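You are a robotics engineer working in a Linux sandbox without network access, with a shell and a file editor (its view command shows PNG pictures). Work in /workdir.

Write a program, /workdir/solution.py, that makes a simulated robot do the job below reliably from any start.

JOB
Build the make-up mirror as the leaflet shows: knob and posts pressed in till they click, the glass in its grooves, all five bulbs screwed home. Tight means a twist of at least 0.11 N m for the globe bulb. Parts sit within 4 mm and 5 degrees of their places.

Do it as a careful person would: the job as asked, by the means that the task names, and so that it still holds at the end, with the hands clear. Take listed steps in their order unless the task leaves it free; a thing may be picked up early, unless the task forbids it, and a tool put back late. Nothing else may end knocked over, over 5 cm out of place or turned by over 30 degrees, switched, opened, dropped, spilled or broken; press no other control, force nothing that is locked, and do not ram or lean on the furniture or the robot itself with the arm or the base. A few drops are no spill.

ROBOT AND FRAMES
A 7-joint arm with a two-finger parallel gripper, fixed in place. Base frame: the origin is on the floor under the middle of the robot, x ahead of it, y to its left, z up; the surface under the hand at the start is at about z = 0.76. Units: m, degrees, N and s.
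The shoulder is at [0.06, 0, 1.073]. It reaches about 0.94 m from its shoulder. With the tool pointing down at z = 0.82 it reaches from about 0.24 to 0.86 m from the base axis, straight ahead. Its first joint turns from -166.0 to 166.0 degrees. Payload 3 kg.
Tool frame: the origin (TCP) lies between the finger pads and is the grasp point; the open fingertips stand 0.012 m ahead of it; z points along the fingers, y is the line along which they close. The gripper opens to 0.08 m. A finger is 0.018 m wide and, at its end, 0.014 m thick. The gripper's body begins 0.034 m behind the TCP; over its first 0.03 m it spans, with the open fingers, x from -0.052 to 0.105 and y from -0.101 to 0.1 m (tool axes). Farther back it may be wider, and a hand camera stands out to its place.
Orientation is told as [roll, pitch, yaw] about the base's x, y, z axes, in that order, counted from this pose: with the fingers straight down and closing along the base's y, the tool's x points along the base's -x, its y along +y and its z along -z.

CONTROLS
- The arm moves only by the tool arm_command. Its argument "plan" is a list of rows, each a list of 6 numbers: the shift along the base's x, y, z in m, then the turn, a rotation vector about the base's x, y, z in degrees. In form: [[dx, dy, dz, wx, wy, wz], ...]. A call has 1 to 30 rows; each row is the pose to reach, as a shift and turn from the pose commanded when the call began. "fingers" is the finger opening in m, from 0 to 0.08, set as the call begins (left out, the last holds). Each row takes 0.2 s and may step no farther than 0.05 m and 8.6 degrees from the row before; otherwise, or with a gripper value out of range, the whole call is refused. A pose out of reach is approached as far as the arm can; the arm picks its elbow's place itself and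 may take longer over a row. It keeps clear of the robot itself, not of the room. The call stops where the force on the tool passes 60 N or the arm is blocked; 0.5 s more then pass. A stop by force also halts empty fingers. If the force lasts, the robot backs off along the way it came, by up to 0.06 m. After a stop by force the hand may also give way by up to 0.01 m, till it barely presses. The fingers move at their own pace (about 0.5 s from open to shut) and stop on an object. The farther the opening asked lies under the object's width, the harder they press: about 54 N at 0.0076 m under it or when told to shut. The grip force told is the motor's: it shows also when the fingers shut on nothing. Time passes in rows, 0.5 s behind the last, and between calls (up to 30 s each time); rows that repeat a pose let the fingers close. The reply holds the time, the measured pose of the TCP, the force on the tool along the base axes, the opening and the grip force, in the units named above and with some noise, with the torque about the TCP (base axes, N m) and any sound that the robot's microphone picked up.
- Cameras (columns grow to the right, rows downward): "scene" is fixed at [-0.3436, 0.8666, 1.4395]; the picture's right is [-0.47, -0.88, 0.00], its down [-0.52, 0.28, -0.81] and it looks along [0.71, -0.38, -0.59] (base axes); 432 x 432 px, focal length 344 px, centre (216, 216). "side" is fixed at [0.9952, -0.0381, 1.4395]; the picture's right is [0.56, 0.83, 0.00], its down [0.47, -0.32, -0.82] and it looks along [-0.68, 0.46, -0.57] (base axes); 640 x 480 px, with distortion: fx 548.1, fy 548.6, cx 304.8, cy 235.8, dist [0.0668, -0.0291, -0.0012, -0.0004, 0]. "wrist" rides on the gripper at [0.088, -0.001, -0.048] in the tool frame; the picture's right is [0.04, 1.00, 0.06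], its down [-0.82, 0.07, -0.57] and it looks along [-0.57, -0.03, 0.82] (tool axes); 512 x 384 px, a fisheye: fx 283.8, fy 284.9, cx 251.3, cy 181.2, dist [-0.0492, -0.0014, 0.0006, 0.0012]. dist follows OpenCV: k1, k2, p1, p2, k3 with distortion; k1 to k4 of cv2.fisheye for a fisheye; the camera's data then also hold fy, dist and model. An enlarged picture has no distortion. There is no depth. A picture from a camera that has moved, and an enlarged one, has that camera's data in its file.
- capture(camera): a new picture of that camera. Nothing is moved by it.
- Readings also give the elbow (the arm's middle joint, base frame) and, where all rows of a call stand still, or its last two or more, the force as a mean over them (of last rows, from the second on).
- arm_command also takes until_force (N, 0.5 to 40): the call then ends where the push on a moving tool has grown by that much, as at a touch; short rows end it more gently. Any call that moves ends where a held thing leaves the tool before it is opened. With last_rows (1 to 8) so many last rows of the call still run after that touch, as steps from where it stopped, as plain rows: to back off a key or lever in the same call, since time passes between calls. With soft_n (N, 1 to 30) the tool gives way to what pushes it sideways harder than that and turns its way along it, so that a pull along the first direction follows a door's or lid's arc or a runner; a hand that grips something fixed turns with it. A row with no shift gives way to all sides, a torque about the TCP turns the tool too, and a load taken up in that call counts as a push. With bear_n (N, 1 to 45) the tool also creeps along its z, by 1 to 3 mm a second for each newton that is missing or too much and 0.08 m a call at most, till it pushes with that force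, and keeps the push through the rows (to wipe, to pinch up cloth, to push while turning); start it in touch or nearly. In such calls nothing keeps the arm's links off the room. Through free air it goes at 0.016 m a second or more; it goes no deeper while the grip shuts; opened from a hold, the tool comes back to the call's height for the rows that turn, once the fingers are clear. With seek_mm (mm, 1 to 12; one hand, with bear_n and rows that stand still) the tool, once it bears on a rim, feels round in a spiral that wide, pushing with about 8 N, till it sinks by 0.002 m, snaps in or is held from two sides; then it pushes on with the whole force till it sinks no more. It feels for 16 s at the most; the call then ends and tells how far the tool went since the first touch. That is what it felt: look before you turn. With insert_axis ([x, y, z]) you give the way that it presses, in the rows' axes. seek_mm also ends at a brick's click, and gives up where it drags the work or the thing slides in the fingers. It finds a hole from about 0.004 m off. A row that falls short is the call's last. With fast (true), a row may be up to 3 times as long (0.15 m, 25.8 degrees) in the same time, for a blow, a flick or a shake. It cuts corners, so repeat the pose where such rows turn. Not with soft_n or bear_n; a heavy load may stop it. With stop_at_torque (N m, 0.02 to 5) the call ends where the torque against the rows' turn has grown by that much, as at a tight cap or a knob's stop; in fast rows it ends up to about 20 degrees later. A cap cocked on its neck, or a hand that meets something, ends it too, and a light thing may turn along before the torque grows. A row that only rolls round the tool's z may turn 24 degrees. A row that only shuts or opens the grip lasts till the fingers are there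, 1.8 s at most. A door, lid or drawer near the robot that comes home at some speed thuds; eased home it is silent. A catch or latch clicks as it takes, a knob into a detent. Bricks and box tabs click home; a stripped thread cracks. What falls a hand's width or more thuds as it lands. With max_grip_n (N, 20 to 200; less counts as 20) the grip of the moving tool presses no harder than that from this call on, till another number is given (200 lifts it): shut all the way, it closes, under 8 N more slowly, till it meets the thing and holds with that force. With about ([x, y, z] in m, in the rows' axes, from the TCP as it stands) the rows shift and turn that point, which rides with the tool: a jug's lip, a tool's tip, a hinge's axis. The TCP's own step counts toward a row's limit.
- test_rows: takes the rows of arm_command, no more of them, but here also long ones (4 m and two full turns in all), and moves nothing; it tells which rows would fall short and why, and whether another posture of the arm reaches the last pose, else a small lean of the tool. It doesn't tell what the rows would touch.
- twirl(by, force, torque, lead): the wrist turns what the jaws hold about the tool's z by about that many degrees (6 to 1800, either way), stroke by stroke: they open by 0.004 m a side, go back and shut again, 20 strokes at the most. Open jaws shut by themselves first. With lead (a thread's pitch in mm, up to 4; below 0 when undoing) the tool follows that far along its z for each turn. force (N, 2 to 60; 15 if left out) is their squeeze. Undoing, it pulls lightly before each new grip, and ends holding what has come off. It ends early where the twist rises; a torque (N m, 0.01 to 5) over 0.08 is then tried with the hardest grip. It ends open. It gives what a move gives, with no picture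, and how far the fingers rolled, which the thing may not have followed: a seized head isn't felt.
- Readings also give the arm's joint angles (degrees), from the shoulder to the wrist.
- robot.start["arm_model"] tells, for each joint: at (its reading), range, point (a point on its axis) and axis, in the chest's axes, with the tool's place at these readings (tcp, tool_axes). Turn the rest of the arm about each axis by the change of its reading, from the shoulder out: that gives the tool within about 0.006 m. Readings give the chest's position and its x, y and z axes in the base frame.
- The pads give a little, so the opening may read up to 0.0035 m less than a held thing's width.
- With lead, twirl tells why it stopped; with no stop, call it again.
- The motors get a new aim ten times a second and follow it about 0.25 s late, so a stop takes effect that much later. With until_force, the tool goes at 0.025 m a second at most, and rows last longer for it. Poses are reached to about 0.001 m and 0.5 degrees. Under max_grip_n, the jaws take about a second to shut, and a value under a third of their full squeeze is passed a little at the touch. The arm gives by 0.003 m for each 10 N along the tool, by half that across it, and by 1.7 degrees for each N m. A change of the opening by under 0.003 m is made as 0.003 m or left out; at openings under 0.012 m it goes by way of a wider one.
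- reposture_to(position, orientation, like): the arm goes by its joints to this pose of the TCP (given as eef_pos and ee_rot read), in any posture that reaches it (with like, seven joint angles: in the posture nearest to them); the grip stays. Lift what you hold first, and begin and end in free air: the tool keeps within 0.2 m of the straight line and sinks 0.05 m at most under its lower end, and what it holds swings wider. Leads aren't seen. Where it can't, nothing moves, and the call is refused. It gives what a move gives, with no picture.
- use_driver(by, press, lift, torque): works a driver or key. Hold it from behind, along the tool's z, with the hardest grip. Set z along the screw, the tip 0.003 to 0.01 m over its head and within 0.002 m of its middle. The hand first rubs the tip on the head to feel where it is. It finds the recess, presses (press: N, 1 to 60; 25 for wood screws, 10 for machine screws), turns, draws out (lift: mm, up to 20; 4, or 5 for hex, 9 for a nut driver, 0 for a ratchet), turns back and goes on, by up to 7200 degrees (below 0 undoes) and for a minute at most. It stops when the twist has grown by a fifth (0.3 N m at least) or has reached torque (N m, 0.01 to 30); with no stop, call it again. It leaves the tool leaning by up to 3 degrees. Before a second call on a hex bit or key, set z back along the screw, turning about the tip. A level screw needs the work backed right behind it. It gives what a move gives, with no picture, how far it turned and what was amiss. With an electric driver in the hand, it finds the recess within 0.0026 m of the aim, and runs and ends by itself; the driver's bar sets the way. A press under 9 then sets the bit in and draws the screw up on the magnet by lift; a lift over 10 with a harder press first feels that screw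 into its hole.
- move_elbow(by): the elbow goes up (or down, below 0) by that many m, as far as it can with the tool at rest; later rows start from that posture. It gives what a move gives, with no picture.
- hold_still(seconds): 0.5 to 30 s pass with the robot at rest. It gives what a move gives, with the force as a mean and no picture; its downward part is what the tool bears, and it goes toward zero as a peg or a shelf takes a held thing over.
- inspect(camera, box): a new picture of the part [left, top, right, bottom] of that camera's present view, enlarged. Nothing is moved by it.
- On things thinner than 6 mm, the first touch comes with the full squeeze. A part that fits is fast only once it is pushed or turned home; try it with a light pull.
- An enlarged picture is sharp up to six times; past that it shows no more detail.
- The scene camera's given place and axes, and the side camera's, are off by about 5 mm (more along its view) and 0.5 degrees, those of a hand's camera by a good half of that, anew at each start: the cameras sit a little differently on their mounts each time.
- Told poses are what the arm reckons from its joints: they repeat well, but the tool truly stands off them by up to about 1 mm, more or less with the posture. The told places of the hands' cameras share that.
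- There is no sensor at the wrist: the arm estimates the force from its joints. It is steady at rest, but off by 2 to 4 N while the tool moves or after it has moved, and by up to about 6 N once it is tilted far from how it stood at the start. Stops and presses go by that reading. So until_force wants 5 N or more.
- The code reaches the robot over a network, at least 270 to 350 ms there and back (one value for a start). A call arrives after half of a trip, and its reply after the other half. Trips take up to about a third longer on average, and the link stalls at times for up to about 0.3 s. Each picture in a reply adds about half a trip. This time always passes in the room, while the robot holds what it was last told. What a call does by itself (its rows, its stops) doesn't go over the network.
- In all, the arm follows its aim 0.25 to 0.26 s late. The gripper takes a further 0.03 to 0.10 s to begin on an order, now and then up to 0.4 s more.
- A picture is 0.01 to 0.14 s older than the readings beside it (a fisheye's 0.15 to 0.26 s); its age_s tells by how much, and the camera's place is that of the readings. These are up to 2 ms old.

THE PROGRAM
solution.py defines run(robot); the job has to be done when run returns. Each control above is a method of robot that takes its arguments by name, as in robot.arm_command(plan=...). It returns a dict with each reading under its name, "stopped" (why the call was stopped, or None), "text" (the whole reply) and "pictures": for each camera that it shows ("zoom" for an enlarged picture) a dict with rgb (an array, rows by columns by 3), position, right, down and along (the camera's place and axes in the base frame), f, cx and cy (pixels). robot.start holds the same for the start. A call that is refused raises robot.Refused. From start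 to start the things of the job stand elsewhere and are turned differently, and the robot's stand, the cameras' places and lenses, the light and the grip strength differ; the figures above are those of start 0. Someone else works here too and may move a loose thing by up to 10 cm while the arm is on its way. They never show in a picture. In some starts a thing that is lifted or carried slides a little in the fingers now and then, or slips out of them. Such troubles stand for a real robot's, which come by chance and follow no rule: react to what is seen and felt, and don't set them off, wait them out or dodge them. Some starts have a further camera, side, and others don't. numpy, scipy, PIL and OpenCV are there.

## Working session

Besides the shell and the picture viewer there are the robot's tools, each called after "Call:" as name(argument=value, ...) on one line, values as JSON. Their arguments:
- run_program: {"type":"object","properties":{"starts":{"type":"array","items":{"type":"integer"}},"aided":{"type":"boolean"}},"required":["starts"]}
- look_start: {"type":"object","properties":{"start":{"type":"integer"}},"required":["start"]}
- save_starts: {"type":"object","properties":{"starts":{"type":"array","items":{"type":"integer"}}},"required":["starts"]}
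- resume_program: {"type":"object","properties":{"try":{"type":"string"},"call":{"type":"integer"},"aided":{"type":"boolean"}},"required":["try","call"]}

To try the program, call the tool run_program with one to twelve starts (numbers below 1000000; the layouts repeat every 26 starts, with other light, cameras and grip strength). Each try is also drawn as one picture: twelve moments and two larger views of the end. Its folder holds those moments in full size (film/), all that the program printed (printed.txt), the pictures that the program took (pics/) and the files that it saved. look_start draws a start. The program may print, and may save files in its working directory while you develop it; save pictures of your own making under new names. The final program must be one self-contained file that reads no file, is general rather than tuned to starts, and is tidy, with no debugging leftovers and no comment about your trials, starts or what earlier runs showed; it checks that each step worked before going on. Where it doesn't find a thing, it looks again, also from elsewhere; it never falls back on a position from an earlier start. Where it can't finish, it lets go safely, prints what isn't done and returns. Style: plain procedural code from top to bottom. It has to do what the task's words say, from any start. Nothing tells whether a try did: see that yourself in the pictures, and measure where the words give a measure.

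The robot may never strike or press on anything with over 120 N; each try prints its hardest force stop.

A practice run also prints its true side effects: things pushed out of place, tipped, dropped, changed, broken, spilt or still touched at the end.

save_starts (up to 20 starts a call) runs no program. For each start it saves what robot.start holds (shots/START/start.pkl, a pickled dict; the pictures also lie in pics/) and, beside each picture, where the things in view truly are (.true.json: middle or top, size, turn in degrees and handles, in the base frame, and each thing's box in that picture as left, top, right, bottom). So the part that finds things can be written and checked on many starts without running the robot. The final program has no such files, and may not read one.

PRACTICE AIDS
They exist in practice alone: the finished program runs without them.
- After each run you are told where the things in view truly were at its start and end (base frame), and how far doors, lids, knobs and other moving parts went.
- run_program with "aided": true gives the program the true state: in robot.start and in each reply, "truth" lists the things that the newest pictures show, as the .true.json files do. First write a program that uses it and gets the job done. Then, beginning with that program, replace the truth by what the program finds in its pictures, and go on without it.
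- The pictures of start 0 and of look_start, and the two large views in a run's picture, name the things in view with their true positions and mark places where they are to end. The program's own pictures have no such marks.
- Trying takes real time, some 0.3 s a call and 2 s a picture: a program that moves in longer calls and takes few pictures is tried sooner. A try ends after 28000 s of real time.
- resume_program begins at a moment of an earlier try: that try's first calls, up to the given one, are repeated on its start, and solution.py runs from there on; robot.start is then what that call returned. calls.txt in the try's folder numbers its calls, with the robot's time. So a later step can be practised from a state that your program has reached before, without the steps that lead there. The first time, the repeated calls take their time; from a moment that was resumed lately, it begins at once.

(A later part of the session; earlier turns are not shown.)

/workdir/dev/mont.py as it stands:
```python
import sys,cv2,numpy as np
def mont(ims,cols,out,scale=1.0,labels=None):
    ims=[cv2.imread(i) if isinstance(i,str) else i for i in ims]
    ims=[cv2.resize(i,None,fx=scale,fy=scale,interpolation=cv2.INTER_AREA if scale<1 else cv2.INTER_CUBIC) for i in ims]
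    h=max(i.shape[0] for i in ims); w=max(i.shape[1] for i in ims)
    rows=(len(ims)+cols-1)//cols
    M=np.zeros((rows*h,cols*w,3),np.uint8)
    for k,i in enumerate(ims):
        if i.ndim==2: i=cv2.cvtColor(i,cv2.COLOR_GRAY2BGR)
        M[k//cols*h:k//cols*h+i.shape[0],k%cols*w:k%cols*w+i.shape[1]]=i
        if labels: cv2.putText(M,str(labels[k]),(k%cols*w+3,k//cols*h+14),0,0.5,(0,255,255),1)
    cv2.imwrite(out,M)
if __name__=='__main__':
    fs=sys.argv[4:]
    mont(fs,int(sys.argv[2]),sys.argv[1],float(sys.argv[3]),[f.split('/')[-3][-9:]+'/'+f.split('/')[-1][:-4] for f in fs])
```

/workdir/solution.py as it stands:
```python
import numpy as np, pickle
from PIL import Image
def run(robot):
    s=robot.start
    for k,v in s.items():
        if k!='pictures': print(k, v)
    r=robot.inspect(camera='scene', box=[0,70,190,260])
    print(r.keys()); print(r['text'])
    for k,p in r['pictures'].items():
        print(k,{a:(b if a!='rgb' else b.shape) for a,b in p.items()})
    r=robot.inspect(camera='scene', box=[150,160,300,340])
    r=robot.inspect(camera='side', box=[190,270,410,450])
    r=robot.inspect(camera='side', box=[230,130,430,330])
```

View /workdir/tmp/a.png

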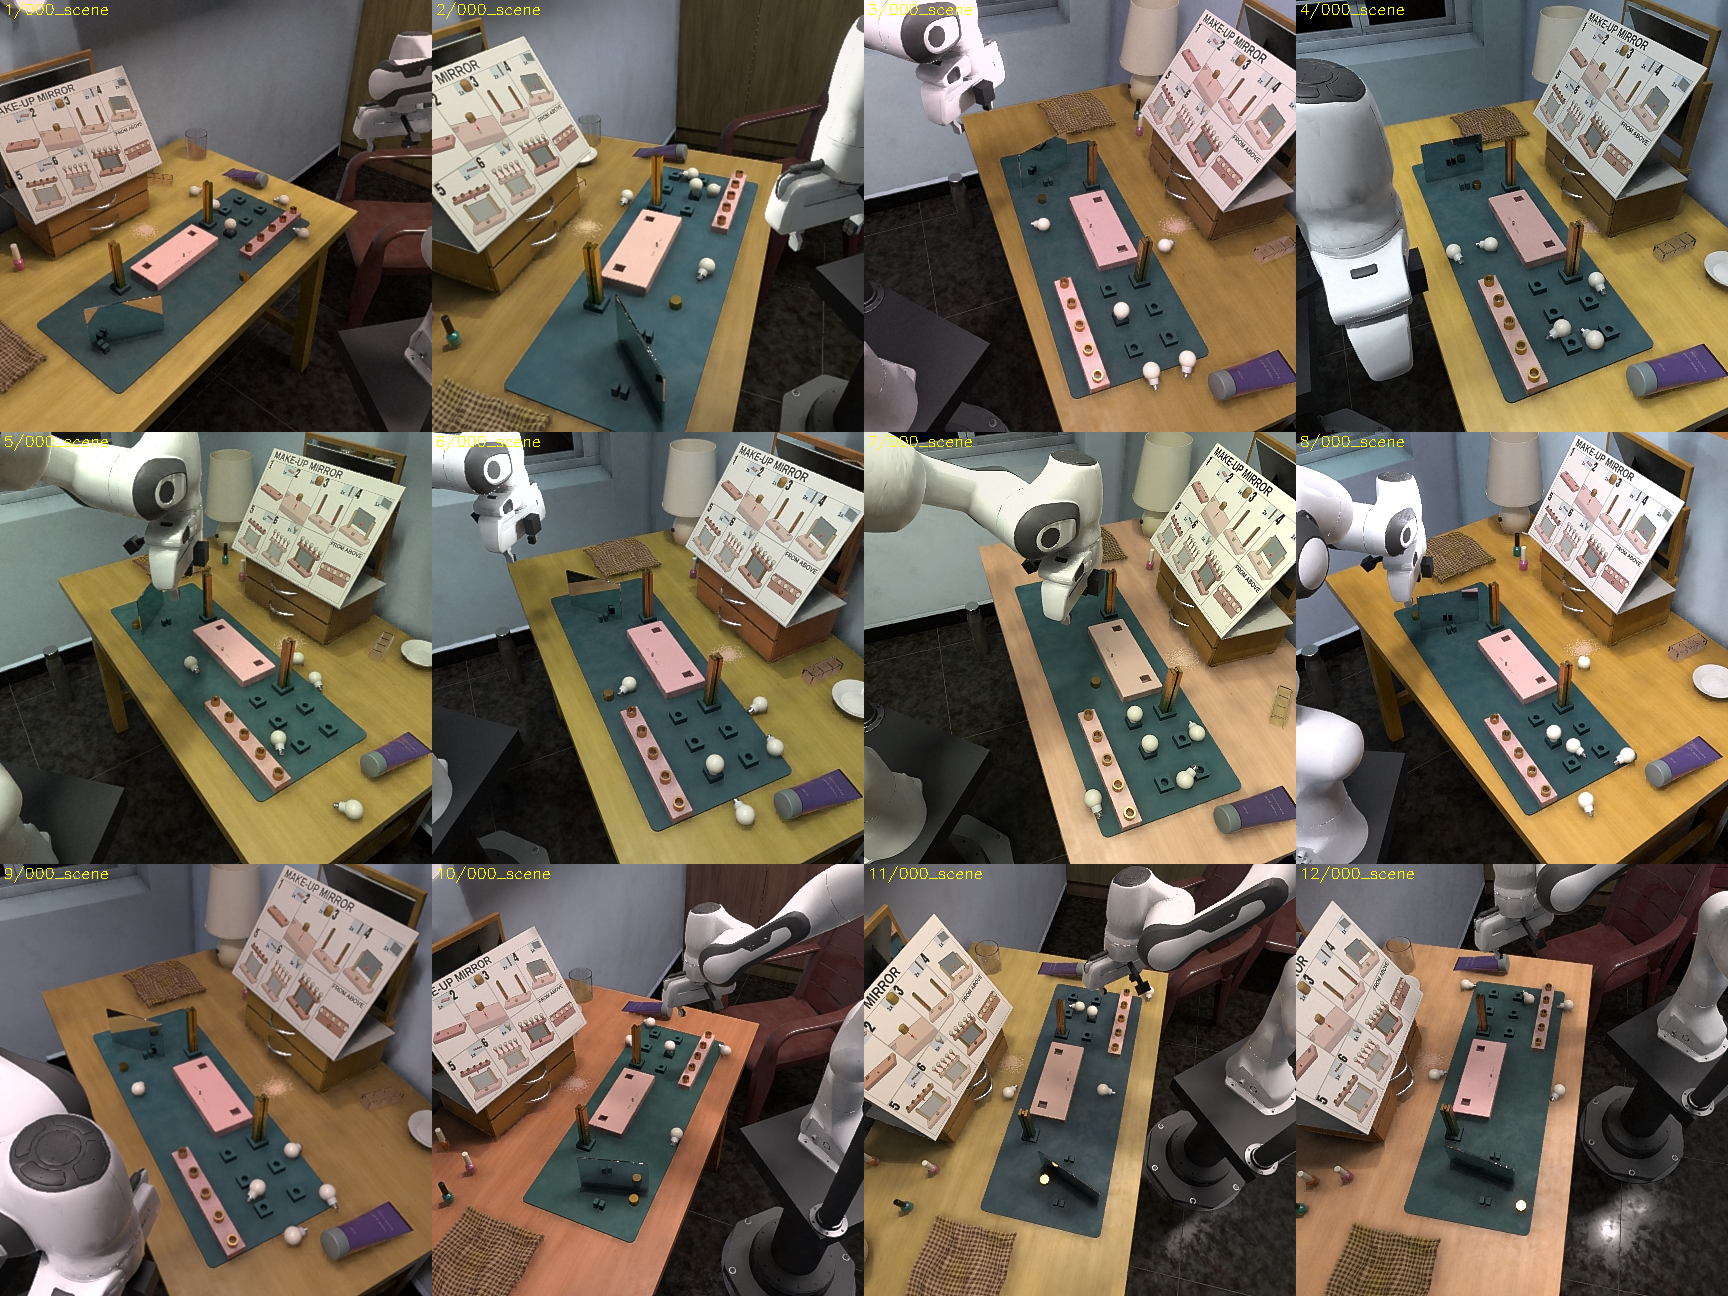

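```bash
cd /workdir; cat > dev/lst.py <<'EOF'
import json,glob,pickle,sys,numpy as np
def things(s):
    out=[]
    for f in sorted(glob.glob(f'/workdir/shots/{s}/pics/*.true.json')):
        for t in json.load(open(f))['things']:
            if not any(t['name']==o['name'] and t.get('centre')==o.get('centre') for o in out): out.append(t)
    return out
if __name__=='__main__':
  for s in range(19):
    T=things(s)
    b=[t for t in T if 'base' in t['name']][0]
    a=np.radians(b['yaw']); R=np.array([[np.cos(a),np.sin(a)],[-np.sin(a),np.cos(a)]])
    st=pickle.load(open(f'/workdir/shots/{s}/start.pkl','rb'))
    L=lambda p:tuple(int(x) for x in (R@(np.array(p[:2])-b['centre'][:2])*1000).round())
    print('==',s,b['centre'],b['size'],b['yaw'],b['foot_top_z'],'eef',st['eef_pos'],st['ee_rot'][2],'sh',L([0.06,0]),round(st['chest position'][2],3),len(st['pictures']))
    o=''
    for t in T:
        if t is b: continue
        n=t['name'].split()[-1]
        if n in('glass','rail','knob','post','bulb'):
          o+=' %s%s y%d%s;'%(n[0],L(t['centre']),round((t['yaw']-b['yaw']+180)%360-180),' t%d'%t['tilt'] if t['tilt'] else '')
    print(o)
    print('   ',{t['name'].split()[-1]:tuple(int(x*1000+.5) for x in t['size']) for t in T if t['name'].split()[-1] in('glass','rail','knob','post','bulb')})
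EOF
python3 dev/lst.py | head -150
```

```text
== 0 [0.34, 0.526, 0.786] [0.246, 0.102, 0.04] -47.0 [0.766, 0.805] eef [0.4066, 0.2051, 1.0256] 0.1 sh (194, -564) 1.073 3
 g(-266, -79) y98; r(257, -141) y0; k(-58, -187) y128; p(-175, 31) y6; p(174, 33) y-180; b(331, -46) y-145; b(399, -72) y124 t82; b(52, -189) y-44 t70; b(291, 24) y146 t72; b(230, 82) y-160 t72;
    {'glass': (170, 4, 120), 'rail': (261, 40, 36), 'knob': (25, 23, 18), 'post': (19, 23, 155), 'bulb': (34, 34, 55)}
== 1 [0.474, 0.57, 0.787] [0.247, 0.103, 0.04] -51.0 [0.767, 0.807] eef [0.4592, 0.0054, 1.0747] 0.0 sh (182, -680) 1.073 3
 g(-273, -102) y145; r(257, -144) y0; k(61, -191) y-175; p(-176, 33) y-180; p(176, 31) y-180; b(418, -71) y95 t72; b(312, -209) y10 t84; b(180, -49) y0; b(284, 176) y-104 t72; b(242, 73) y165 t72;
    {'glass': (171, 4, 121), 'rail': (262, 40, 36), 'knob': (25, 23, 18), 'post': (19, 23, 156), 'bulb': (34, 34, 55)}
== 2 [0.329, 0.584, 0.788] [0.256, 0.106, 0.041] -41.0 [0.767, 0.809] eef [-0.023, 0.438, 1.0521] 0.0 sh (180, -617) 1.073 3
 g(-305, -105) y47; r(266, -150) y0; k(-129, -118) y-87; p(-183, 35) y-180; p(183, 32) y-180; b(304, -100) y-119 t72; b(266, -53) y0; b(-22, -150) y166 t72; b(348, -10) y-21 t90; b(182, 124) y177 t72;
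    {'glass': (177, 4, 125), 'rail': (272, 41, 37), 'knob': (26, 24, 19), 'post': (20, 24, 162), 'bulb': (35, 35, 57)}
== 3 [0.242, 0.6, 0.784] [0.245, 0.102, 0.04] -44.0 [0.764, 0.804] eef [-0.0069, 0.485, 1.1081] 0.1 sh (286, -558) 1.073 3
 g(-261, -82) y-66; r(255, -142) y0; k(-157, -118) y60; p(-174, 32) y-180; p(175, 32) y0; b(395, -35) y-4 t61; b(254, -48) y0; b(-62, -147) y-128 t72; b(395, 40) y-26 t61; b(99, 141) y36 t72;
    {'glass': (169, 4, 119), 'rail': (260, 40, 36), 'knob': (24, 23, 18), 'post': (19, 23, 154), 'bulb': (34, 34, 55)}
== 4 [0.683, 0.101, 0.791] [0.251, 0.104, 0.041] -89.0 [0.77, 0.811] eef [0.3367, -0.3023, 1.0914] 0.3 sh (90, -625) 1.073 3
 g(-293, -93) y-90; r(260, -148) y0; k(-217, -53) y-107; p(-178, 33) y-180; p(179, 31) y-180; b(304, -64) y-85 t72; b(30, -187) y16 t72; b(25, -110) y-130 t72; b(339, -11) y-170 t72; b(231, 71) y-1 t72;
    {'glass': (174, 4, 123), 'rail': (266, 41, 37), 'knob': (25, 24, 18), 'post': (19, 23, 158), 'bulb': (35, 35, 56)}
== 5 [0.297, 0.646, 0.787] [0.247, 0.103, 0.04] -44.0 [0.767, 0.807] eef [0.2255, 0.4773, 1.0835] 0.0 sh (278, -629) 1.073 3
 g(-266, -106) y-48; r(258, -145) y0; k(-257, -165) y111; p(-175, 33) y90; p(177, 32) y-180; b(490, -72) y-85 t72; b(308, -88) y-95 t72; b(-3, -119) y2 t72; b(210, 114) y-118 t72; b(110, 132) y162 t72;
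    {'glass': (171, 4, 121), 'rail': (262, 40, 36), 'knob': (25, 23, 18), 'post': (19, 23, 156), 'bulb': (34, 34, 55)}
== 6 [0.421, 0.503, 0.79] [0.25, 0.104, 0.04] -49.0 [0.77, 0.81] eef [0.0749, 0.4921, 1.0414] 0.1 sh (143, -602) 1.073 3
 g(-268, -95) y42; r(262, -144) y0; k(63, -170) y-146; p(-178, 32) y-180; p(178, 34) y-179; b(337, -47) y0; b(424, -36) y79 t72; b(60, -125) y-69 t72; b(330, 99) y162 t72; b(228, 129) y90 t82;
    {'glass': (173, 4, 122), 'rail': (266, 40, 37), 'knob': (25, 24, 18), 'post': (19, 23, 158), 'bulb': (35, 35, 56)}
== 7 [0.362, 0.571, 0.788] [0.257, 0.107, 0.041] -48.0 [0.767, 0.808] eef [0.2869, 0.4355, 1.0571] 0.0 sh (222, -607) 1.073 3
 g(-297, -88) y-38; r(266, -151) y0; k(50, -95) y30; p(-182, 35) y-180; p(182, 32) y-180; b(341, -206) y3 t72; b(266, -53) y0; b(188, -52) y0; b(351, -1) y-63 t101; b(256, 71) y171 t72;
    {'glass': (178, 4, 125), 'rail': (273, 41, 38), 'knob': (26, 24, 19), 'post': (20, 24, 162), 'bulb': (36, 36, 57)}
== 8 [0.401, 0.487, 0.782] [0.241, 0.1, 0.039] -56.0 [0.762, 0.801] eef [0.1587, 0.4899, 1.0084] 0.0 sh (213, -555) 1.073 3
 g(-241, -75) y75; r(252, -138) y0; k(-319, -147) y166; p(-172, 30) y-177; p(172, 33) y0; b(298, -14) y98 t72; b(250, -46) y0; b(424, -72) y-13 t72; b(369, 62) y0 t72; b(71, 162) y158 t72;
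    {'glass': (167, 4, 118), 'rail': (255, 39, 35), 'knob': (24, 23, 18), 'post': (19, 22, 152), 'bulb': (33, 33, 54)}
== 9 [0.403, 0.605, 0.788] [0.242, 0.1, 0.039] -44.0 [0.768, 0.807] eef [0.4837, 0.0407, 1.0352] 0.0 sh (174, -673) 1.073 3
 g(-256, -98) y-141; r(254, -139) y0; k(-198, -161) y125; p(-172, 31) y-180; p(172, 33) y-180; b(401, -16) y93 t72; b(287, -42) y-145 t72; b(-103, -150) y144 t72; b(368, 87) y-1 t70; b(235, 91) y104 t70;
    {'glass': (167, 4, 118), 'rail': (257, 39, 35), 'knob': (24, 23, 18), 'post': (19, 22, 153), 'bulb': (33, 33, 54)}
== 10 [0.362, 0.486, 0.776] [0.241, 0.1, 0.039] -45.0 [0.756, 0.795] eef [0.3973, 0.2476, 1.0055] 0.0 sh (130, -557) 1.073 3
 g(-266, -95) y-74; r(250, -141) y0; k(-282, -153) y105; p(-171, 33) y-180; p(171, 31) y-180; b(331, -204) y51 t84; b(250, -49) y0; b(-68, -182) y-178 t72; b(371, 72) y68 t72; b(250, 83) y-129 t72;
    {'glass': (167, 4, 118), 'rail': (256, 39, 35), 'knob': (24, 23, 18), 'post': (19, 22, 152), 'bulb': (33, 33, 54)}
== 11 [0.318, 0.537, 0.778] [0.251, 0.104, 0.041] -43.0 [0.758, 0.798] eef [0.3668, 0.3174, 1.015] 0.1 sh (178, -569) 1.073 3
 g(-284, -103) y69; r(262, -146) y0; k(-291, -39) y108; p(-179, 32) y-180; p(179, 33) y-180; b(408, -223) y-60 t72; b(261, -49) y0; b(-2, -147) y-88 t72; b(293, 9) y171 t72; b(-62, 130) y-152 t72;
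    {'glass': (174, 4, 123), 'rail': (267, 41, 37), 'knob': (25, 24, 18), 'post': (19, 23, 159), 'bulb': (35, 35, 56)}
== 12 [0.223, 0.637, 0.776] [0.245, 0.102, 0.04] -44.0 [0.756, 0.796] eef [0.34, 0.4448, 1.0515] 0.0 sh (325, -571) 1.073 3
 g(-263, -62) y-100; r(256, -142) y0; k(-325, -170) y72; p(-174, 32) y-180; p(175, 32) y-180; b(323, -79) y-133 t99; b(315, -203) y107 t84; b(-9, -217) y-162 t72; b(350, 124) y173 t82; b(-6, 126) y0 t72;
    {'glass': (170, 4, 120), 'rail': (260, 40, 36), 'knob': (24, 23, 18), 'post': (19, 23, 155), 'bulb': (34, 34, 55)}
== 13 [0.22, 0.635, 0.79] [0.244, 0.101, 0.039] -44.0 [0.771, 0.81] eef [0.2397, 0.4302, 1.1232] 0.0 sh (326, -568) 1.073 3
 g(-260, -88) y92; r(253, -142) y0; k(-171, -144) y172; p(-173, 33) y-180; p(173, 31) y-90; b(328, -102) y-115 t72; b(252, -50) y0; b(30, -118) y37 t72; b(379, 12) y83 t72; b(246, 115) y173 t82;
    {'glass': (169, 4, 119), 'rail': (259, 39, 36), 'knob': (24, 23, 18), 'post': (19, 22, 154), 'bulb': (34, 34, 54)}
== 14 [0.285, 0.642, 0.781] [0.248, 0.103, 0.04] -38.0 [0.761, 0.801] eef [0.0707, 0.5182, 1.0969] 0.0 sh (218, -644) 1.073 3
 g(-261, -86) y-31; r(258, -145) y0; k(-319, -176) y145; p(-177, 33) y-4; p(176, 32) y178; b(464, -50) y166 t72; b(-4, -146) y-89 t72; b(7, -207) y-102 t61; b(375, 34) y76 t72; b(114, 132) y169 t72;
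    {'glass': (172, 4, 121), 'rail': (263, 40, 36), 'knob': (25, 24, 18), 'post': (19, 23, 156), 'bulb': (34, 34, 55)}
== 15 [0.257, 0.508, 0.794] [0.24, 0.1, 0.039] -40.0 [0.775, 0.814] eef [0.4117, 0.2126, 1.1266] 0.0 sh (176, -516) 1.073 3
 g(-254, -96) y-109; r(251, -141) y0; k(-87, -161) y-110; p(-171, 31) y-180; p(171, 31) y-178; b(417, -41) y-131 t72; b(357, -94) y-86 t72; b(37, -105) y7 t72; b(349, 67) y136 t72; b(265, 103) y-6 t84;
    {'glass': (166, 4, 117), 'rail': (255, 39, 35), 'knob': (24, 23, 18), 'post': (18, 22, 152), 'bulb': (33, 33, 54)}
== 16 [0.237, 0.574, 0.778] [0.252, 0.105, 0.041] -49.0 [0.757, 0.798] eef [0.1478, 0.3699, 1.0932] 0.0 sh (317, -510) 1.073 3
 g(-281, -87) y0; r(262, -147) y0; k(-171, -171) y18; p(-180, 34) y-180; p(179, 32) y-180; b(378, -79) y-47 t95; b(7, -134) y-49 t72; b(184, -50) y0; b(408, 155) y-123 t72; b(122, 122) y-125 t72;
    {'glass': (174, 4, 123), 'rail': (267, 41, 37), 'knob': (25, 24, 18), 'post': (19, 23, 159), 'bulb': (35, 35, 56)}
== 17 [0.309, 0.643, 0.791] [0.249, 0.103, 0.04] -43.0 [0.771, 0.811] eef [0.4002, 0.211, 1.1102] 0.0 sh (256, -640) 1.073 3
 g(-288, -89) y-33; r(259, -146) y0; k(-133, -193) y164; p(-177, 33) y-178; p(177, 33) y-180; b(326, -76) y-2; b(258, -49) y0; b(419, -44) y-1 t72; b(349, 136) y28 t72; b(163, 118) y-161 t81;
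    {'glass': (172, 4, 122), 'rail': (264, 40, 36), 'knob': (25, 24, 18), 'post': (19, 23, 157), 'bulb': (34, 34, 56)}
== 18 [0.446, 0.542, 0.777] [0.257, 0.107, 0.042] -48.0 [0.756, 0.797] eef [0.5016, 0.005, 1.095] 0.0 sh (145, -650) 1.073 3
 g(-261, -103) y-78; r(267, -152) y0; k(-296, -128) y-1; p(-183, 34) y-180; p(183, 32) y-180; b(433, -137) y78 t72; b(45, -190) y-83 t71; b(-29, -181) y53 t72; b(388, 60) y-38 t72; b(265, 95) y123 t70;
    {'glass': (178, 4, 126), 'rail': (273, 42, 38), 'knob': (26, 24, 19), 'post': (20, 24, 162), 'bulb': (36, 36, 57)}
```

```bash
cd /workdir; python3 - <<'EOF'
import pickle,numpy as np
np.set_printoptions(precision=4,suppress=True,linewidth=200)
from scipy.spatial.transform import Rotation as Ro
for s in range(19):
    st=pickle.load(open(f'shots/{s}/start.pkl','rb'))
    R=Ro.from_euler('xyz',st['ee_rot'],degrees=True).as_matrix()@np.diag([-1,1,-1])
    w=st['pictures']['wrist']
    print(s,R.T@(w['position']-np.array(st['eef_pos'])),R.T@w['along'],R.T@w['right'],w['f'],w.get('model'),w['rgb'].shape,[ (k,p['rgb'].shape[:2],p['f'],p.get('model')) for k,p in st['pictures'].items() if k!='wrist'])
EOF
cat > dev/lib0.py <<'EOF'
import numpy as np, pickle, time
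from scipy.spatial.transform import Rotation as Ro
FLIP=np.diag([-1.,1,-1])
S={}
def rot(r,p,y): return Ro.from_euler('xyz',[r,p,y],degrees=True).as_matrix()@FLIP
def init(robot):
    S['p']=np.array(robot.start['eef_pos']); S['R']=rot(*robot.start['ee_rot']); S['last']=robot.start
def move(robot,p,R=None,step=0.04,astep=7,**kw):
    p=np.array(p,float)
    if R is None: R=S['R']
    d=p-S['p']; w=Ro.from_matrix(R@S['R'].T).as_rotvec(degrees=True)
    n=max(1,int(np.ceil(max(np.linalg.norm(d)/step,np.linalg.norm(w)/astep))))
    if n>30:
        move(robot,S['p']+d/2,Ro.from_rotvec(w/2,degrees=True).as_matrix()@S['R'],step,astep,**kw)
        return move(robot,p,R,step,astep,**kw)
    r=robot.arm_command(plan=[list(map(float,np.r_[d,w]*(i+1)/n)) for i in range(n)],**kw)
    S['p'],S['R']=p,R; S['last']=r
    return r
EOF
cat dev/lib0.py > solution.py; cat >> solution.py <<'EOF'
def run(robot):
    init(robot)
    b=[t for t in robot.start['truth'] if t['name']=='mirror base'][0]
    a=np.radians(b['yaw']); ex=np.array([np.cos(a),np.sin(a),0]); ey=np.array([-np.sin(a),np.cos(a),0])
    o=np.array(b['centre']); o[2]=b['foot_top_z'][0]
    P=lambda x,y,z:o+x*ex+y*ey+np.array([0,0,z])
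    yaw=b['yaw']+90
    t=time.time()
    r=move(robot,P(0,-0.02,0.36),rot(0,-35,yaw))
    print(time.time()-t,r['text'],r.keys(),r['pictures'].keys())
    r=robot.capture(camera='wrist')
    print(time.time()-t,r['text'],r.keys(),r['pictures'].keys())
    for box in ([130,80,380,267],[130,90,255,184],[235,90,360,184],[130,170,255,264],[235,170,360,264]):
        r=robot.inspect(camera='wrist',box=box)
    print(time.time()-t,r['text'],{a:(b if a!='rgb' else b.shape) for a,b in r['pictures']['zoom'].items()})
    r=move(robot,P(0,-0.06,0.22),rot(0,0,yaw))
    r=robot.capture(camera='wrist')
    r=move(robot,P(0,-0.03,0.11),rot(0,0,yaw))
    r=robot.capture(camera='wrist')
    r=robot.inspect(camera='wrist',box=[170,90,330,210])
    r=robot.inspect(camera='wrist',box=[10,10,170,130])
    print(time.time()-t,r['text'],{a:(b if a!='rgb' else b.shape) for a,b in r['pictures']['zoom'].items()})
EOF
```

```text
0 [ 0.0884 -0.0022 -0.0465] [-0.5668 -0.0297  0.8233] [0.0416 0.9971 0.0646] 283.8 fisheye (384, 512, 3) [('scene', (432, 432), 344.2, None), ('side', (480, 640), 548.1, 'radial')]
1 [ 0.0921 -0.0018 -0.0472] [-0.6024  0.0207  0.7979] [0.0859 0.9955 0.039 ] 263.8 fisheye (384, 512, 3) [('scene', (432, 432), 506.1, None), ('side', (480, 640), 463.4, 'radial')]
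2 [ 0.0895 -0.0037 -0.0526] [-0.5984 -0.0181  0.8011] [-0.0649  0.9975 -0.0261] 275.1 fisheye (384, 512, 3) [('scene', (432, 432), 416.8, None), ('side', (480, 640), 654.2, 'radial')]
3 [ 0.094   0.0008 -0.0526] [-0.5632  0.029   0.8258] [-0.0415  0.9971 -0.0634] 292.1 fisheye (384, 512, 3) [('scene', (432, 432), 421.1, None), ('side', (480, 640), 554.1, 'radial')]
4 [ 0.0844 -0.0054 -0.0462] [-0.5438  0.0346  0.8385] [ 0.0069  0.9994 -0.0367] 286.8 fisheye (384, 512, 3) [('scene', (432, 432), 430.9, None), ('side', (480, 640), 554.7, 'radial')]
5 [ 0.0837  0.0026 -0.0479] [-0.6042  0.0201  0.7965] [-0.0404  0.9977 -0.0559] 282.3 fisheye (384, 512, 3) [('scene', (432, 432), 413.1, None), ('side', (480, 640), 654.2, 'radial')]
6 [ 0.0839 -0.0008 -0.0493] [-0.6312 -0.0478  0.7742] [-0.039   0.9988  0.0298] 270.1 fisheye (384, 512, 3) [('scene', (432, 432), 411.7, None), ('side', (480, 640), 667.4, 'radial')]
7 [ 0.0827 -0.0067 -0.0462] [-0.6268 -0.042   0.778 ] [-0.0872  0.9961 -0.0164] 284.3 fisheye (384, 512, 3) [('scene', (432, 432), 396.6, None), ('side', (480, 640), 534.5, 'radial')]
8 [ 0.0905  0.0019 -0.0525] [-0.6077  0.0097  0.7942] [-0.0358  0.9986 -0.0394] 280.0 fisheye (384, 512, 3) [('scene', (432, 432), 564.3, None), ('side', (480, 640), 667.4, 'radial')]
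9 [ 0.0919 -0.0001 -0.0492] [-0.5148  0.0631  0.8551] [ 0.0155  0.9979 -0.0643] 259.8 fisheye (384, 512, 3) [('scene', (432, 432), 442.7, None), ('side', (480, 640), 519.2, 'radial')]
10 [ 0.0836 -0.0025 -0.0471] [-0.5659  0.0226  0.8243] [0.0515 0.9987 0.0079] 282.8 fisheye (384, 512, 3) [('scene', (432, 432), 487.5, None), ('side', (480, 640), 660.8, 'radial')]
11 [ 0.0874  0.0017 -0.0511] [-0.5954 -0.0576  0.8014] [-0.0219  0.9983  0.0556] 257.0 fisheye (384, 512, 3) [('scene', (432, 432), 352.7, None), ('side', (480, 640), 647.7, 'radial')]
12 [ 0.0898  0.0024 -0.0521] [-0.5825  0.0612  0.8105] [ 0.0567  0.9978 -0.0346] 274.7 fisheye (384, 512, 3) [('scene', (432, 432), 373.8, None), ('side', (480, 640), 647.7, 'radial')]
13 [ 0.0833  0.0018 -0.0471] [-0.5556  0.0188  0.8312] [-0.0139  0.9994 -0.0319] 257.4 fisheye (384, 512, 3) [('scene', (432, 432), 441.6, None), ('side', (480, 640), 647.7, 'radial')]
14 [ 0.0862 -0.0001 -0.0473] [-0.5474 -0.0287  0.8364] [-0.0842  0.9962 -0.0208] 290.0 fisheye (384, 512, 3) [('scene', (432, 432), 414.2, None), ('side', (480, 640), 654.2, 'radial')]
15 [ 0.093  -0.0039 -0.049 ] [-0.5406  0.0285  0.8408] [ 0.0193  0.9996 -0.0215] 271.3 fisheye (384, 512, 3) [('scene', (432, 432), 365.6, None), ('side', (480, 640), 647.7, 'radial')]
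16 [ 0.0885  0.0024 -0.0483] [-0.5915 -0.0618  0.8039] [0.0344 0.9942 0.1018] 281.0 fisheye (384, 512, 3) [('scene', (432, 432), 463.6, None), ('side', (480, 640), 494.1, 'radial')]
17 [ 0.0917 -0.0019 -0.0473] [-0.6068 -0.0274  0.7944] [-0.0496  0.9987 -0.0034] 271.2 fisheye (384, 512, 3) [('scene', (432, 432), 530.4, None), ('side', (480, 640), 641.3, 'radial')]
18 [ 0.091  -0.0044 -0.0468] [-0.5768  0.0611  0.8145] [ 0.0701  0.9972 -0.0252] 261.2 fisheye (384, 512, 3) [('scene', (432, 432), 346.5, None), ('side', (480, 640), 667.4, 'radial')]
```

Call:
run_program(starts=[0], aided=true)

```text
start 0: the program ran to its end; ended at 12 s after 13 calls; force stops 0; side effects: none; picture: runs/003_start0/film.png
truly, at the start (base frame, m): mirror base middle [0.34, 0.526, 0.786], turned -47.0 degrees; mirror glass middle [0.101, 0.667, 0.826], turned 51.0 degrees; bulb rail middle [0.412, 0.242, 0.784], turned -47.0 degrees; dimmer knob middle [0.164, 0.441, 0.775], turned 81.0 degrees; grooved post middle [0.243, 0.675, 0.843], turned -41.0 degrees; grooved post middle [0.483, 0.421, 0.843], turned 133.0 degrees; globe bulb middle [0.532, 0.252, 0.796], turned 168.0 degrees; globe bulb middle [0.559, 0.185, 0.776], turned 77.0 degrees; globe bulb middle [0.237, 0.359, 0.779], turned -91.0 degrees; globe bulb middle [0.556, 0.329, 0.779], turned 99.0 degrees; globe bulb middle [0.557, 0.414, 0.779], turned 153.0 degrees; face wash tube cap middle [0.692, 0.23, 0.792], turned 132.0 degrees; teal work board middle [0.305, 0.493, 0.774], turned -47.0 degrees; face wash tube middle [0.753, 0.284, 0.776], turned 132.0 degrees
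truly, at the end (base frame, m): mirror base middle [0.34, 0.526, 0.786], turned -47.0 degrees; mirror glass middle [0.101, 0.667, 0.826], turned 51.0 degrees; bulb rail middle [0.412, 0.242, 0.784], turned -47.0 degrees; dimmer knob middle [0.164, 0.441, 0.775], turned 81.0 degrees; grooved post middle [0.243, 0.675, 0.843], turned -41.0 degrees; grooved post middle [0.483, 0.421, 0.843], turned 133.0 degrees; globe bulb middle [0.532, 0.252, 0.796], turned 168.0 degrees; globe bulb middle [0.559, 0.185, 0.776], turned 77.0 degrees; globe bulb middle [0.237, 0.359, 0.779], turned -91.0 degrees; globe bulb middle [0.556, 0.329, 0.779], turned 99.0 degrees; globe bulb middle [0.557, 0.414, 0.779], turned 153.0 degrees; teal work board middle [0.305, 0.493, 0.774], turned -47.0 degrees; upper vanity chest drawer middle [0.519, 0.8, 0.865], slid to 0.0 (shut 0.0, open 0.15); lower vanity chest drawer middle [0.519, 0.8, 0.794], slid to 0.0 (shut 0.0, open 0.15); make-up mirror leaflet middle [0.515, 0.798, 1.053], turned -58.0 degrees; vanity chest middle [0.544, 0.816, 0.945], turned 32.0 degrees
truly, parts that move: upper vanity chest drawer slides from 0 (shut) to 150 (open) mm: 0 at the start, 0 to 0 on the way, 0 at the end; lower vanity chest drawer slides from 0 (shut) to 150 (open) mm: 0 at the start, 0 to 0 on the way, 0 at the end
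1.258542537689209 time_s: 2.6
eef_pos: [0.3249, 0.5128, 1.1255]
ee_rot: [0.0, -35.1, 42.8]
ft_force: [0.7, -0.9, -1.0]
ft_torque: [-0.06, 0.02, 0.03]
width: 0.08
finger_force: 0.1
joint angles: [38.1, -10.8, 24.7, 133.5, -18.1, 24.3, 35.3]
elbow: [0.0501, 0.0359, 1.3968]
joints allow a turn about the tool's z of: [110.0, -250.0]
chest position: [0.0, -0.0, 1.0729]
chest axes: [[1.0, 0.0001, 0.0], [-0.0001, 1.0, 0.0], [0.0, 0.0, 1.0]] dict_keys(['stopped', 'text', 'time_s', 'eef_pos', 'ee_rot', 'ft_force', 'ft_torque', 'width', 'finger_force', 'joint angles', 'elbow', "joints allow a turn about the tool's z of", 'chest position', 'chest axes', 'truth', 'pictures']) dict_keys([])
2.0863611698150635 taken dict_keys(['stopped', 'text', 'taken', 'truth', 'pictures']) dict_keys(['wrist'])
5.146842956542969 3.75 times; it has an f, cx and cy of its own {'position': array([0.2542, 0.4433, 1.113 ]), 'right': array([-0.6757,  0.7336, -0.0738]), 'down': array([0.2094, 0.2869, 0.9348]), 'along': array([ 0.7068,  0.6161, -0.3475]), 'f': 1064.3, 'cx': 63.1, 'cy': 108.0, 'age_s': 0.219, 'rgb': (512, 512, 3)}
9.553794622421265 1.36 times; it has an f, cx and cy of its own {'position': array([0.255 , 0.4435, 0.9227]), 'right': array([-0.7109,  0.7006, -0.0612]), 'down': array([0.5536, 0.611 , 0.5658]), 'along': array([ 0.4338,  0.3684, -0.8222]), 'f': 385.5, 'cx': 627.3, 'cy': 513.9, 'age_s': 0.209, 'rgb': (512, 512, 3)}
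```

```bash
cd /workdir; ls runs/003_start0/pics/*.png; python3 dev/mont.py tmp/a.png 3 1 $(ls runs/003_start0/pics/*.png | tail -n +4 | head -6);  python3 dev/mont.py tmp/b.png 2 1 $(ls runs/003_start0/pics/*.png | tail -n 4); for f in runs/003_start0/pics/*zoom.json; do cut -d']' -f5 $f; done
```

```text
runs/003_start0/pics/000_scene.png
runs/003_start0/pics/000_side.png
runs/003_start0/pics/000_wrist.png
runs/003_start0/pics/002_wrist.png
runs/003_start0/pics/003_zoom.png
runs/003_start0/pics/004_zoom.png
runs/003_start0/pics/005_zoom.png
runs/003_start0/pics/006_zoom.png
runs/003_start0/pics/008_zoom.png
runs/003_start0/pics/010_wrist.png
runs/003_start0/pics/012_wrist.png
runs/003_start0/pics/014_zoom.png
runs/003_start0/pics/015_zoom.png
, "f": 507.0, "cx": 246.9, "cy": 273.1, "age_s": 0.203}
, "f": 1033.0, "cx": 497.7, "cy": 436.8, "age_s": 0.225}
, "f": 1055.8, "cx": 63.1, "cy": 437.7, "age_s": 0.207}
, "f": 1041.1, "cx": 497.6, "cy": 108.6, "age_s": 0.213}
, "f": 1064.3, "cx": 63.1, "cy": 108.0, "age_s": 0.219}
, "f": 843.1, "cx": 260.3, "cy": 357.1, "age_s": 0.203}
, "f": 385.5, "cx": 627.3, "cy": 513.9, "age_s": 0.209}
```

View /workdir/tmp/a.png

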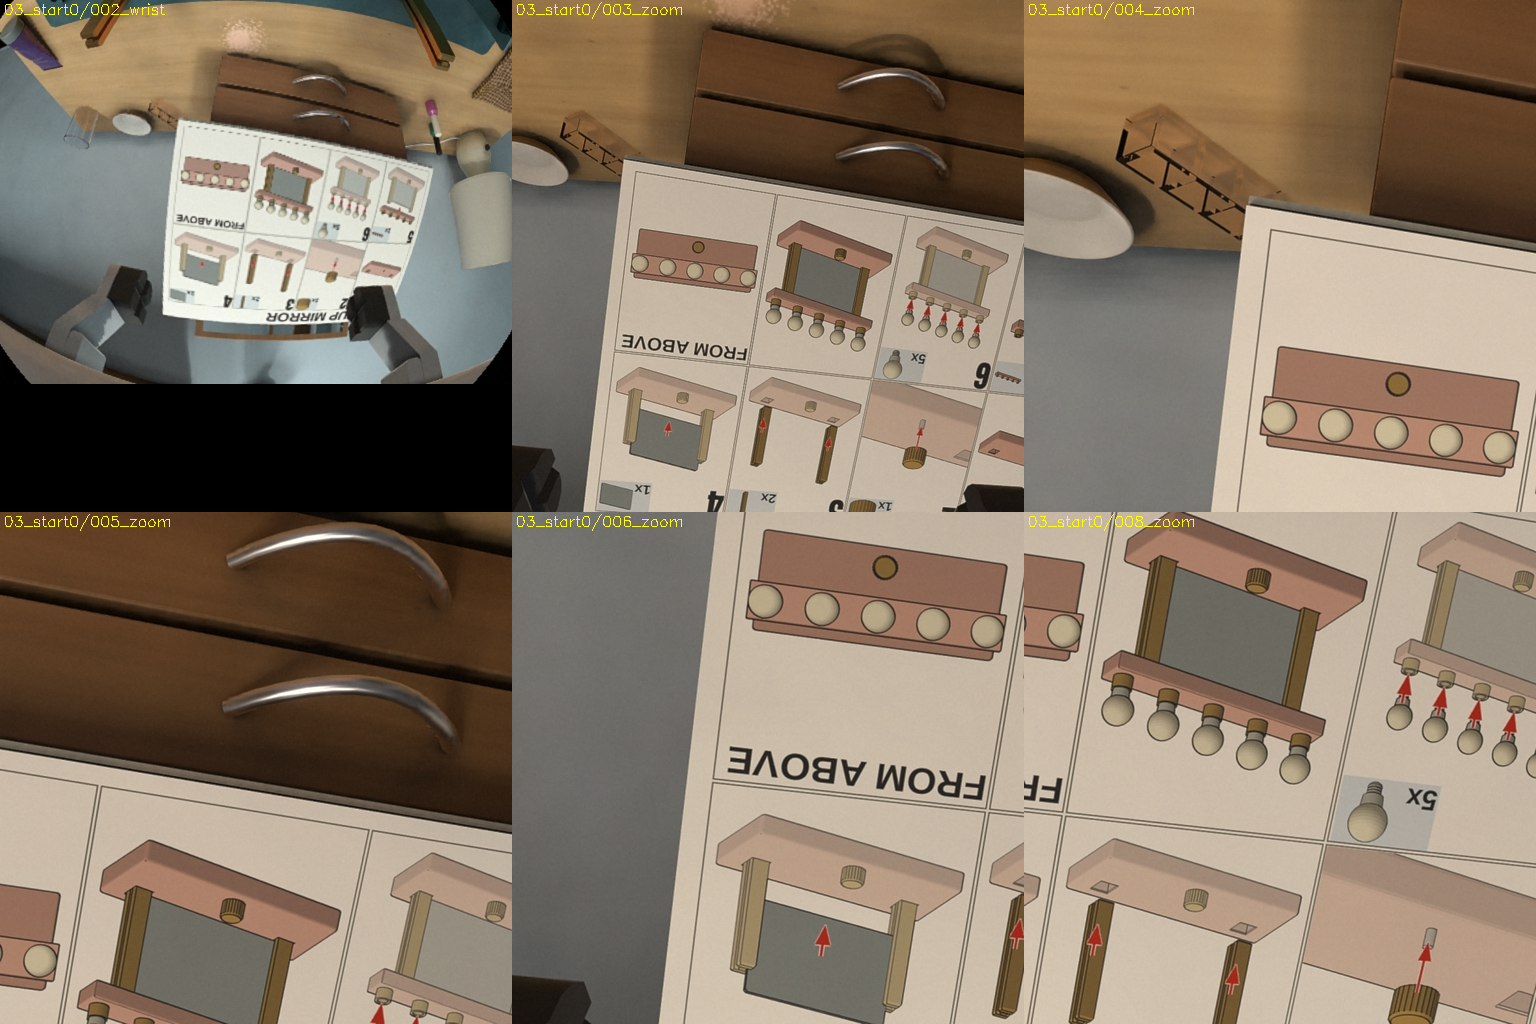

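View /workdir/tmp/b.png

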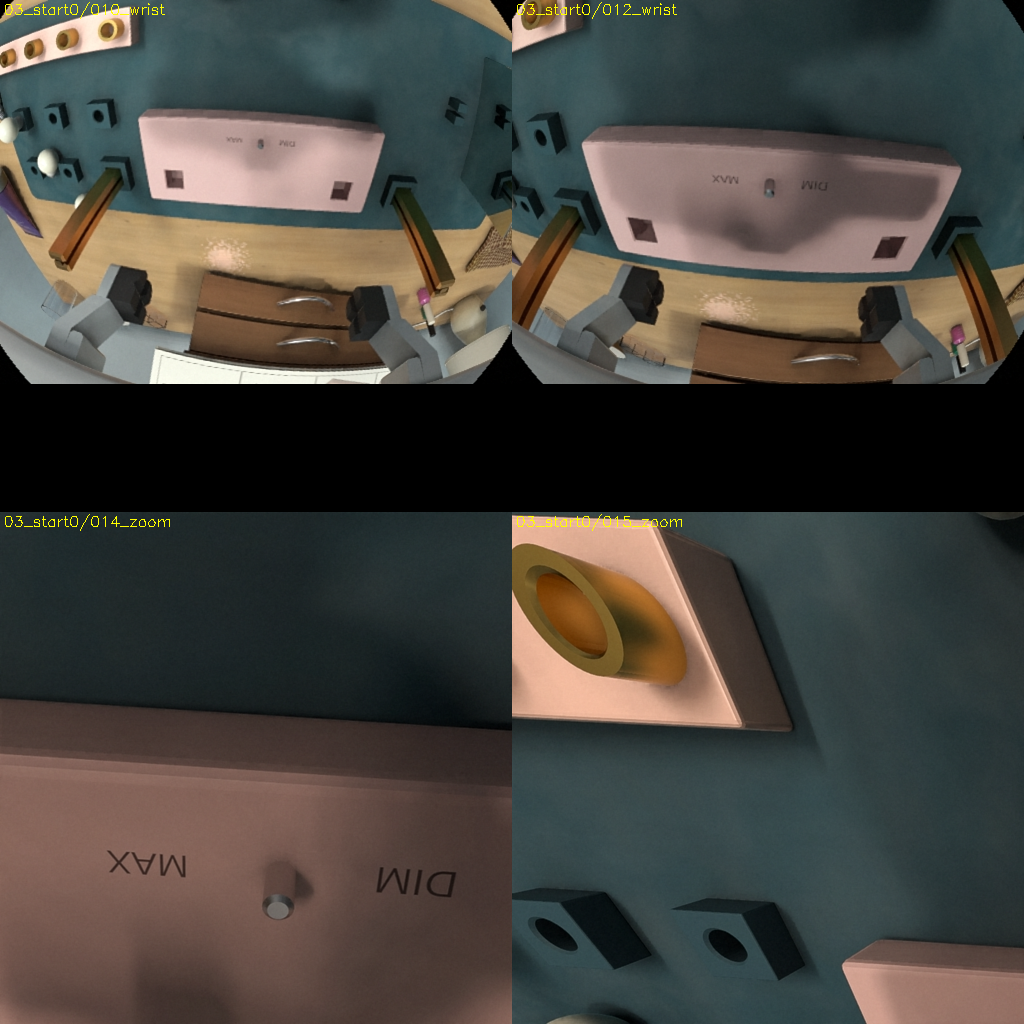

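```bash
cd /workdir; cat >> dev/lib0.py <<'EOF'
def caminit(robot):
    w=robot.start['pictures']['wrist']; R=rot(*robot.start['ee_rot'])
    S['cp']=R.T@(w['position']-np.array(robot.start['eef_pos'])); S['cR']=R.T@np.array([w['right'],w['down'],w['along']]).T
    S['K']=w
def zoom(robot,P,rad):
    c=S['p']+S['R']@S['cp']; Rc=S['R']@S['cR']; w=S['K']
    v=Rc.T@(np.array(P)-c); r=np.hypot(v[0],v[1]); th=np.arctan2(r,v[2]); k=w['dist']
    td=th*(1+k[0]*th**2+k[1]*th**4+k[2]*th**6+k[3]*th**8)
    u=w['cx']+w['f']*td*v[0]/r; vv=w['cy']+w['fy']*td*v[1]/r; h=w['f']*rad/np.linalg.norm(v)
    return robot.inspect(camera='wrist',box=[int(max(0,u-h)),int(max(0,vv-h)),int(min(512,u+h)),int(min(384,vv+h))])
def lookat(robot,P,R,dist,rad):
    move(robot,np.array(P)-R@S['cR'][:,2]*dist-R@S['cp'],R)
    return zoom(robot,P,rad)
EOF
cat dev/lib0.py > solution.py; cat >> solution.py <<'EOF'
def run(robot):
    init(robot); caminit(robot)
    T=lambda n:[t for t in robot.start['truth'] if n in t['name']]
    b=T('mirror base')[0]
    a=np.radians(b['yaw']); ex=np.array([np.cos(a),np.sin(a),0]); ey=np.array([-np.sin(a),np.cos(a),0]); ez=np.array([0,0,1.])
    o=np.array(b['centre']); o[2]=b['foot_top_z'][0]
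    P=lambda x,y,z:o+x*ex+y*ey+np.array([0,0,z])
    yaw=b['yaw']+90
    lookat(robot,T('knob')[0]['centre'],rot(0,0,yaw),0.28,0.03)
    lookat(robot,T('knob')[0]['centre'],rot(0,30,yaw),0.28,0.03)
    lookat(robot,T('globe')[2]['centre'],rot(0,35,yaw),0.28,0.04)
    g=np.array(T('glass')[0]['centre'])
    lookat(robot,g,rot(0,35,yaw),0.36,0.15)
    robot.capture(camera='wrist')
    lookat(robot,g+0.06*ez,rot(0,0,yaw),0.25,0.11)
    zoom(robot,g+0.06*ez-0.08*ey,0.03)
    lookat(robot,np.array(T('post')[0]['centre'])+0.077*ez,rot(0,0,yaw+30),0.2,0.03)
    lookat(robot,np.array(T('post')[0]['centre'])+0.077*ez,rot(0,30,yaw),0.2,0.03)
    lookat(robot,P(-0.09,0.02,0.03),rot(0,30,yaw),0.3,0.03)
    lookat(robot,P(0.28,-0.03,0.0),rot(0,35,yaw),0.4,0.2)
    robot.capture(camera='wrist')
    c=np.array(T('rail')[0]['centre'])
    move(robot,c+0.2*ez,rot(0,0,yaw-90))
    lookat(robot,c+0.018*ez,rot(0,0,yaw-90),0.18,0.03)
    move(robot,c+0.05*ez)
    move(robot,c-0.003*ez)
    r=move(robot,S['p'],fingers=0); print(r['text'])
    robot.capture(camera='wrist')
    r=move(robot,c+0.3*ez); print(r['text'])
    sd=robot.start['pictures']['side']
    r=move(robot,[0.55,0.15,1.15],rot(0,-100,-25)); print(r['text'])
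    r=robot.capture(camera='side')
    v=np.array([sd['right'],sd['down'],sd['along']])@(S['p']-sd['position']); u=sd['cx']+sd['f']*v[0]/v[2]; w=sd['cy']+sd['f']*v[1]/v[2]
    robot.inspect(camera='side',box=[int(u-80),int(max(0,w-170)),int(u+80),int(w-50)])
EOF
```

```text
(no output)
```

Call:
run_program(starts=[0], aided=true)

```text
start 0: the program ran to its end; ended at 48 s after 32 calls; force stops 1, the hardest at 186 N; side effects: mir rail is still touched; picture: runs/004_start0/film.png
truly, at the start (base frame, m): mirror base middle [0.34, 0.526, 0.786], turned -47.0 degrees; mirror glass middle [0.101, 0.667, 0.826], turned 51.0 degrees; bulb rail middle [0.412, 0.242, 0.784], turned -47.0 degrees; dimmer knob middle [0.164, 0.441, 0.775], turned 81.0 degrees; grooved post middle [0.243, 0.675, 0.843], turned -41.0 degrees; grooved post middle [0.483, 0.421, 0.843], turned 133.0 degrees; globe bulb middle [0.532, 0.252, 0.796], turned 168.0 degrees; globe bulb middle [0.559, 0.185, 0.776], turned 77.0 degrees; globe bulb middle [0.237, 0.359, 0.779], turned -91.0 degrees; globe bulb middle [0.556, 0.329, 0.779], turned 99.0 degrees; globe bulb middle [0.557, 0.414, 0.779], turned 153.0 degrees; face wash tube cap middle [0.692, 0.23, 0.792], turned 132.0 degrees; teal work board middle [0.305, 0.493, 0.774], turned -47.0 degrees; face wash tube middle [0.753, 0.284, 0.776], turned 132.0 degrees
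truly, at the end (base frame, m): mirror base middle [0.348, 0.537, 0.786], turned -45.0 degrees; mirror glass middle [0.105, 0.671, 0.826], turned 53.0 degrees; bulb rail middle [0.568, 0.106, 1.091], turned 149.0 degrees; dimmer knob middle [0.176, 0.448, 0.775], turned 83.0 degrees; grooved post middle [0.247, 0.685, 0.843], turned -39.0 degrees; grooved post middle [0.496, 0.439, 0.843], turned 135.0 degrees; globe bulb middle [0.551, 0.274, 0.796], turned 172.0 degrees; globe bulb middle [0.559, 0.185, 0.776], turned 67.0 degrees; globe bulb middle [0.287, 0.3, 0.774], turned 78.0 degrees; globe bulb middle [0.573, 0.341, 0.779], turned 84.0 degrees; globe bulb middle [0.562, 0.423, 0.779], turned -143.0 degrees; face wash tube cap middle [0.692, 0.23, 0.792], turned 132.0 degrees; face wash tube middle [0.753, 0.284, 0.776], turned 132.0 degrees
truly, parts that move: upper vanity chest drawer slides from 0 (shut) to 150 (open) mm: 0 at the start, 0 to 0 on the way, 0 at the end; lower vanity chest drawer slides from 0 (shut) to 150 (open) mm: 0 at the start, 0 to 0 on the way, 0 at the end
time_s: 39.2
eef_pos: [0.4324, 0.194, 0.7779]
ee_rot: [1.0, -1.9, -45.2]
ft_force: [-1.1, -4.1, 5.0]
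mean force: [-1.02, -4.17, 5.37]
ft_torque: [0.11, 0.14, 0.08]
width: 0.0253
finger_force: 54.0
joint angles: [24.0, 18.6, 1.6, 151.2, -12.9, 8.8, 83.4]
elbow: [0.2231, 0.075, 1.3459]
joints allow a turn about the tool's z of: [90.0, -330.0]
chest position: [-0.0001, -0.0001, 1.0729]
chest axes: [[1.0, 0.0, 0.0001], [0.0, 1.0, 0.0001], [-0.0001, -0.0001, 1.0]]
stops so far: 1, the hardest at 186 N
time_s: 42.4
eef_pos: [0.4325, 0.194, 1.0799]
ee_rot: [0.9, -2.0, -45.2]
ft_force: [0.2, -1.9, -1.7]
ft_torque: [0.11, 0.0, -0.03]
width: 0.0253
finger_force: 54.3
joint angles: [20.5, -23.6, 7.1, 142.0, 1.4, 60.0, 71.6]
elbow: [0.008, -0.0079, 1.395]
joints allow a turn about the tool's z of: [50.0, -330.0]
chest position: [0.0001, -0.0, 1.0729]
chest axes: [[1.0, 0.0, -0.0001], [0.0, 1.0, 0.0], [0.0001, 0.0, 1.0]]
stops so far: 1, the hardest at 186 N
time_s: 46.8
eef_pos: [0.5713, 0.102, 1.1459]
ee_rot: [-170.1, -78.1, 146.1]
ft_force: [0.5, -2.5, -2.5]
ft_torque: [-0.55, 0.25, 0.39]
width: 0.0253
finger_force: 53.4
joint angles: [-70.5, -98.5, 85.0, 156.8, 5.8, -23.0, 85.3]
elbow: [0.0331, 0.3229, 1.033]
joints allow a turn about the tool's z of: [90.0, -290.0]
chest position: [0.0001, -0.0, 1.0729]
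chest axes: [[1.0, -0.0001, 0.0], [0.0001, 1.0, 0.0], [0.0, 0.0, 1.0]]
stops so far: 1, the hardest at 186 N
```

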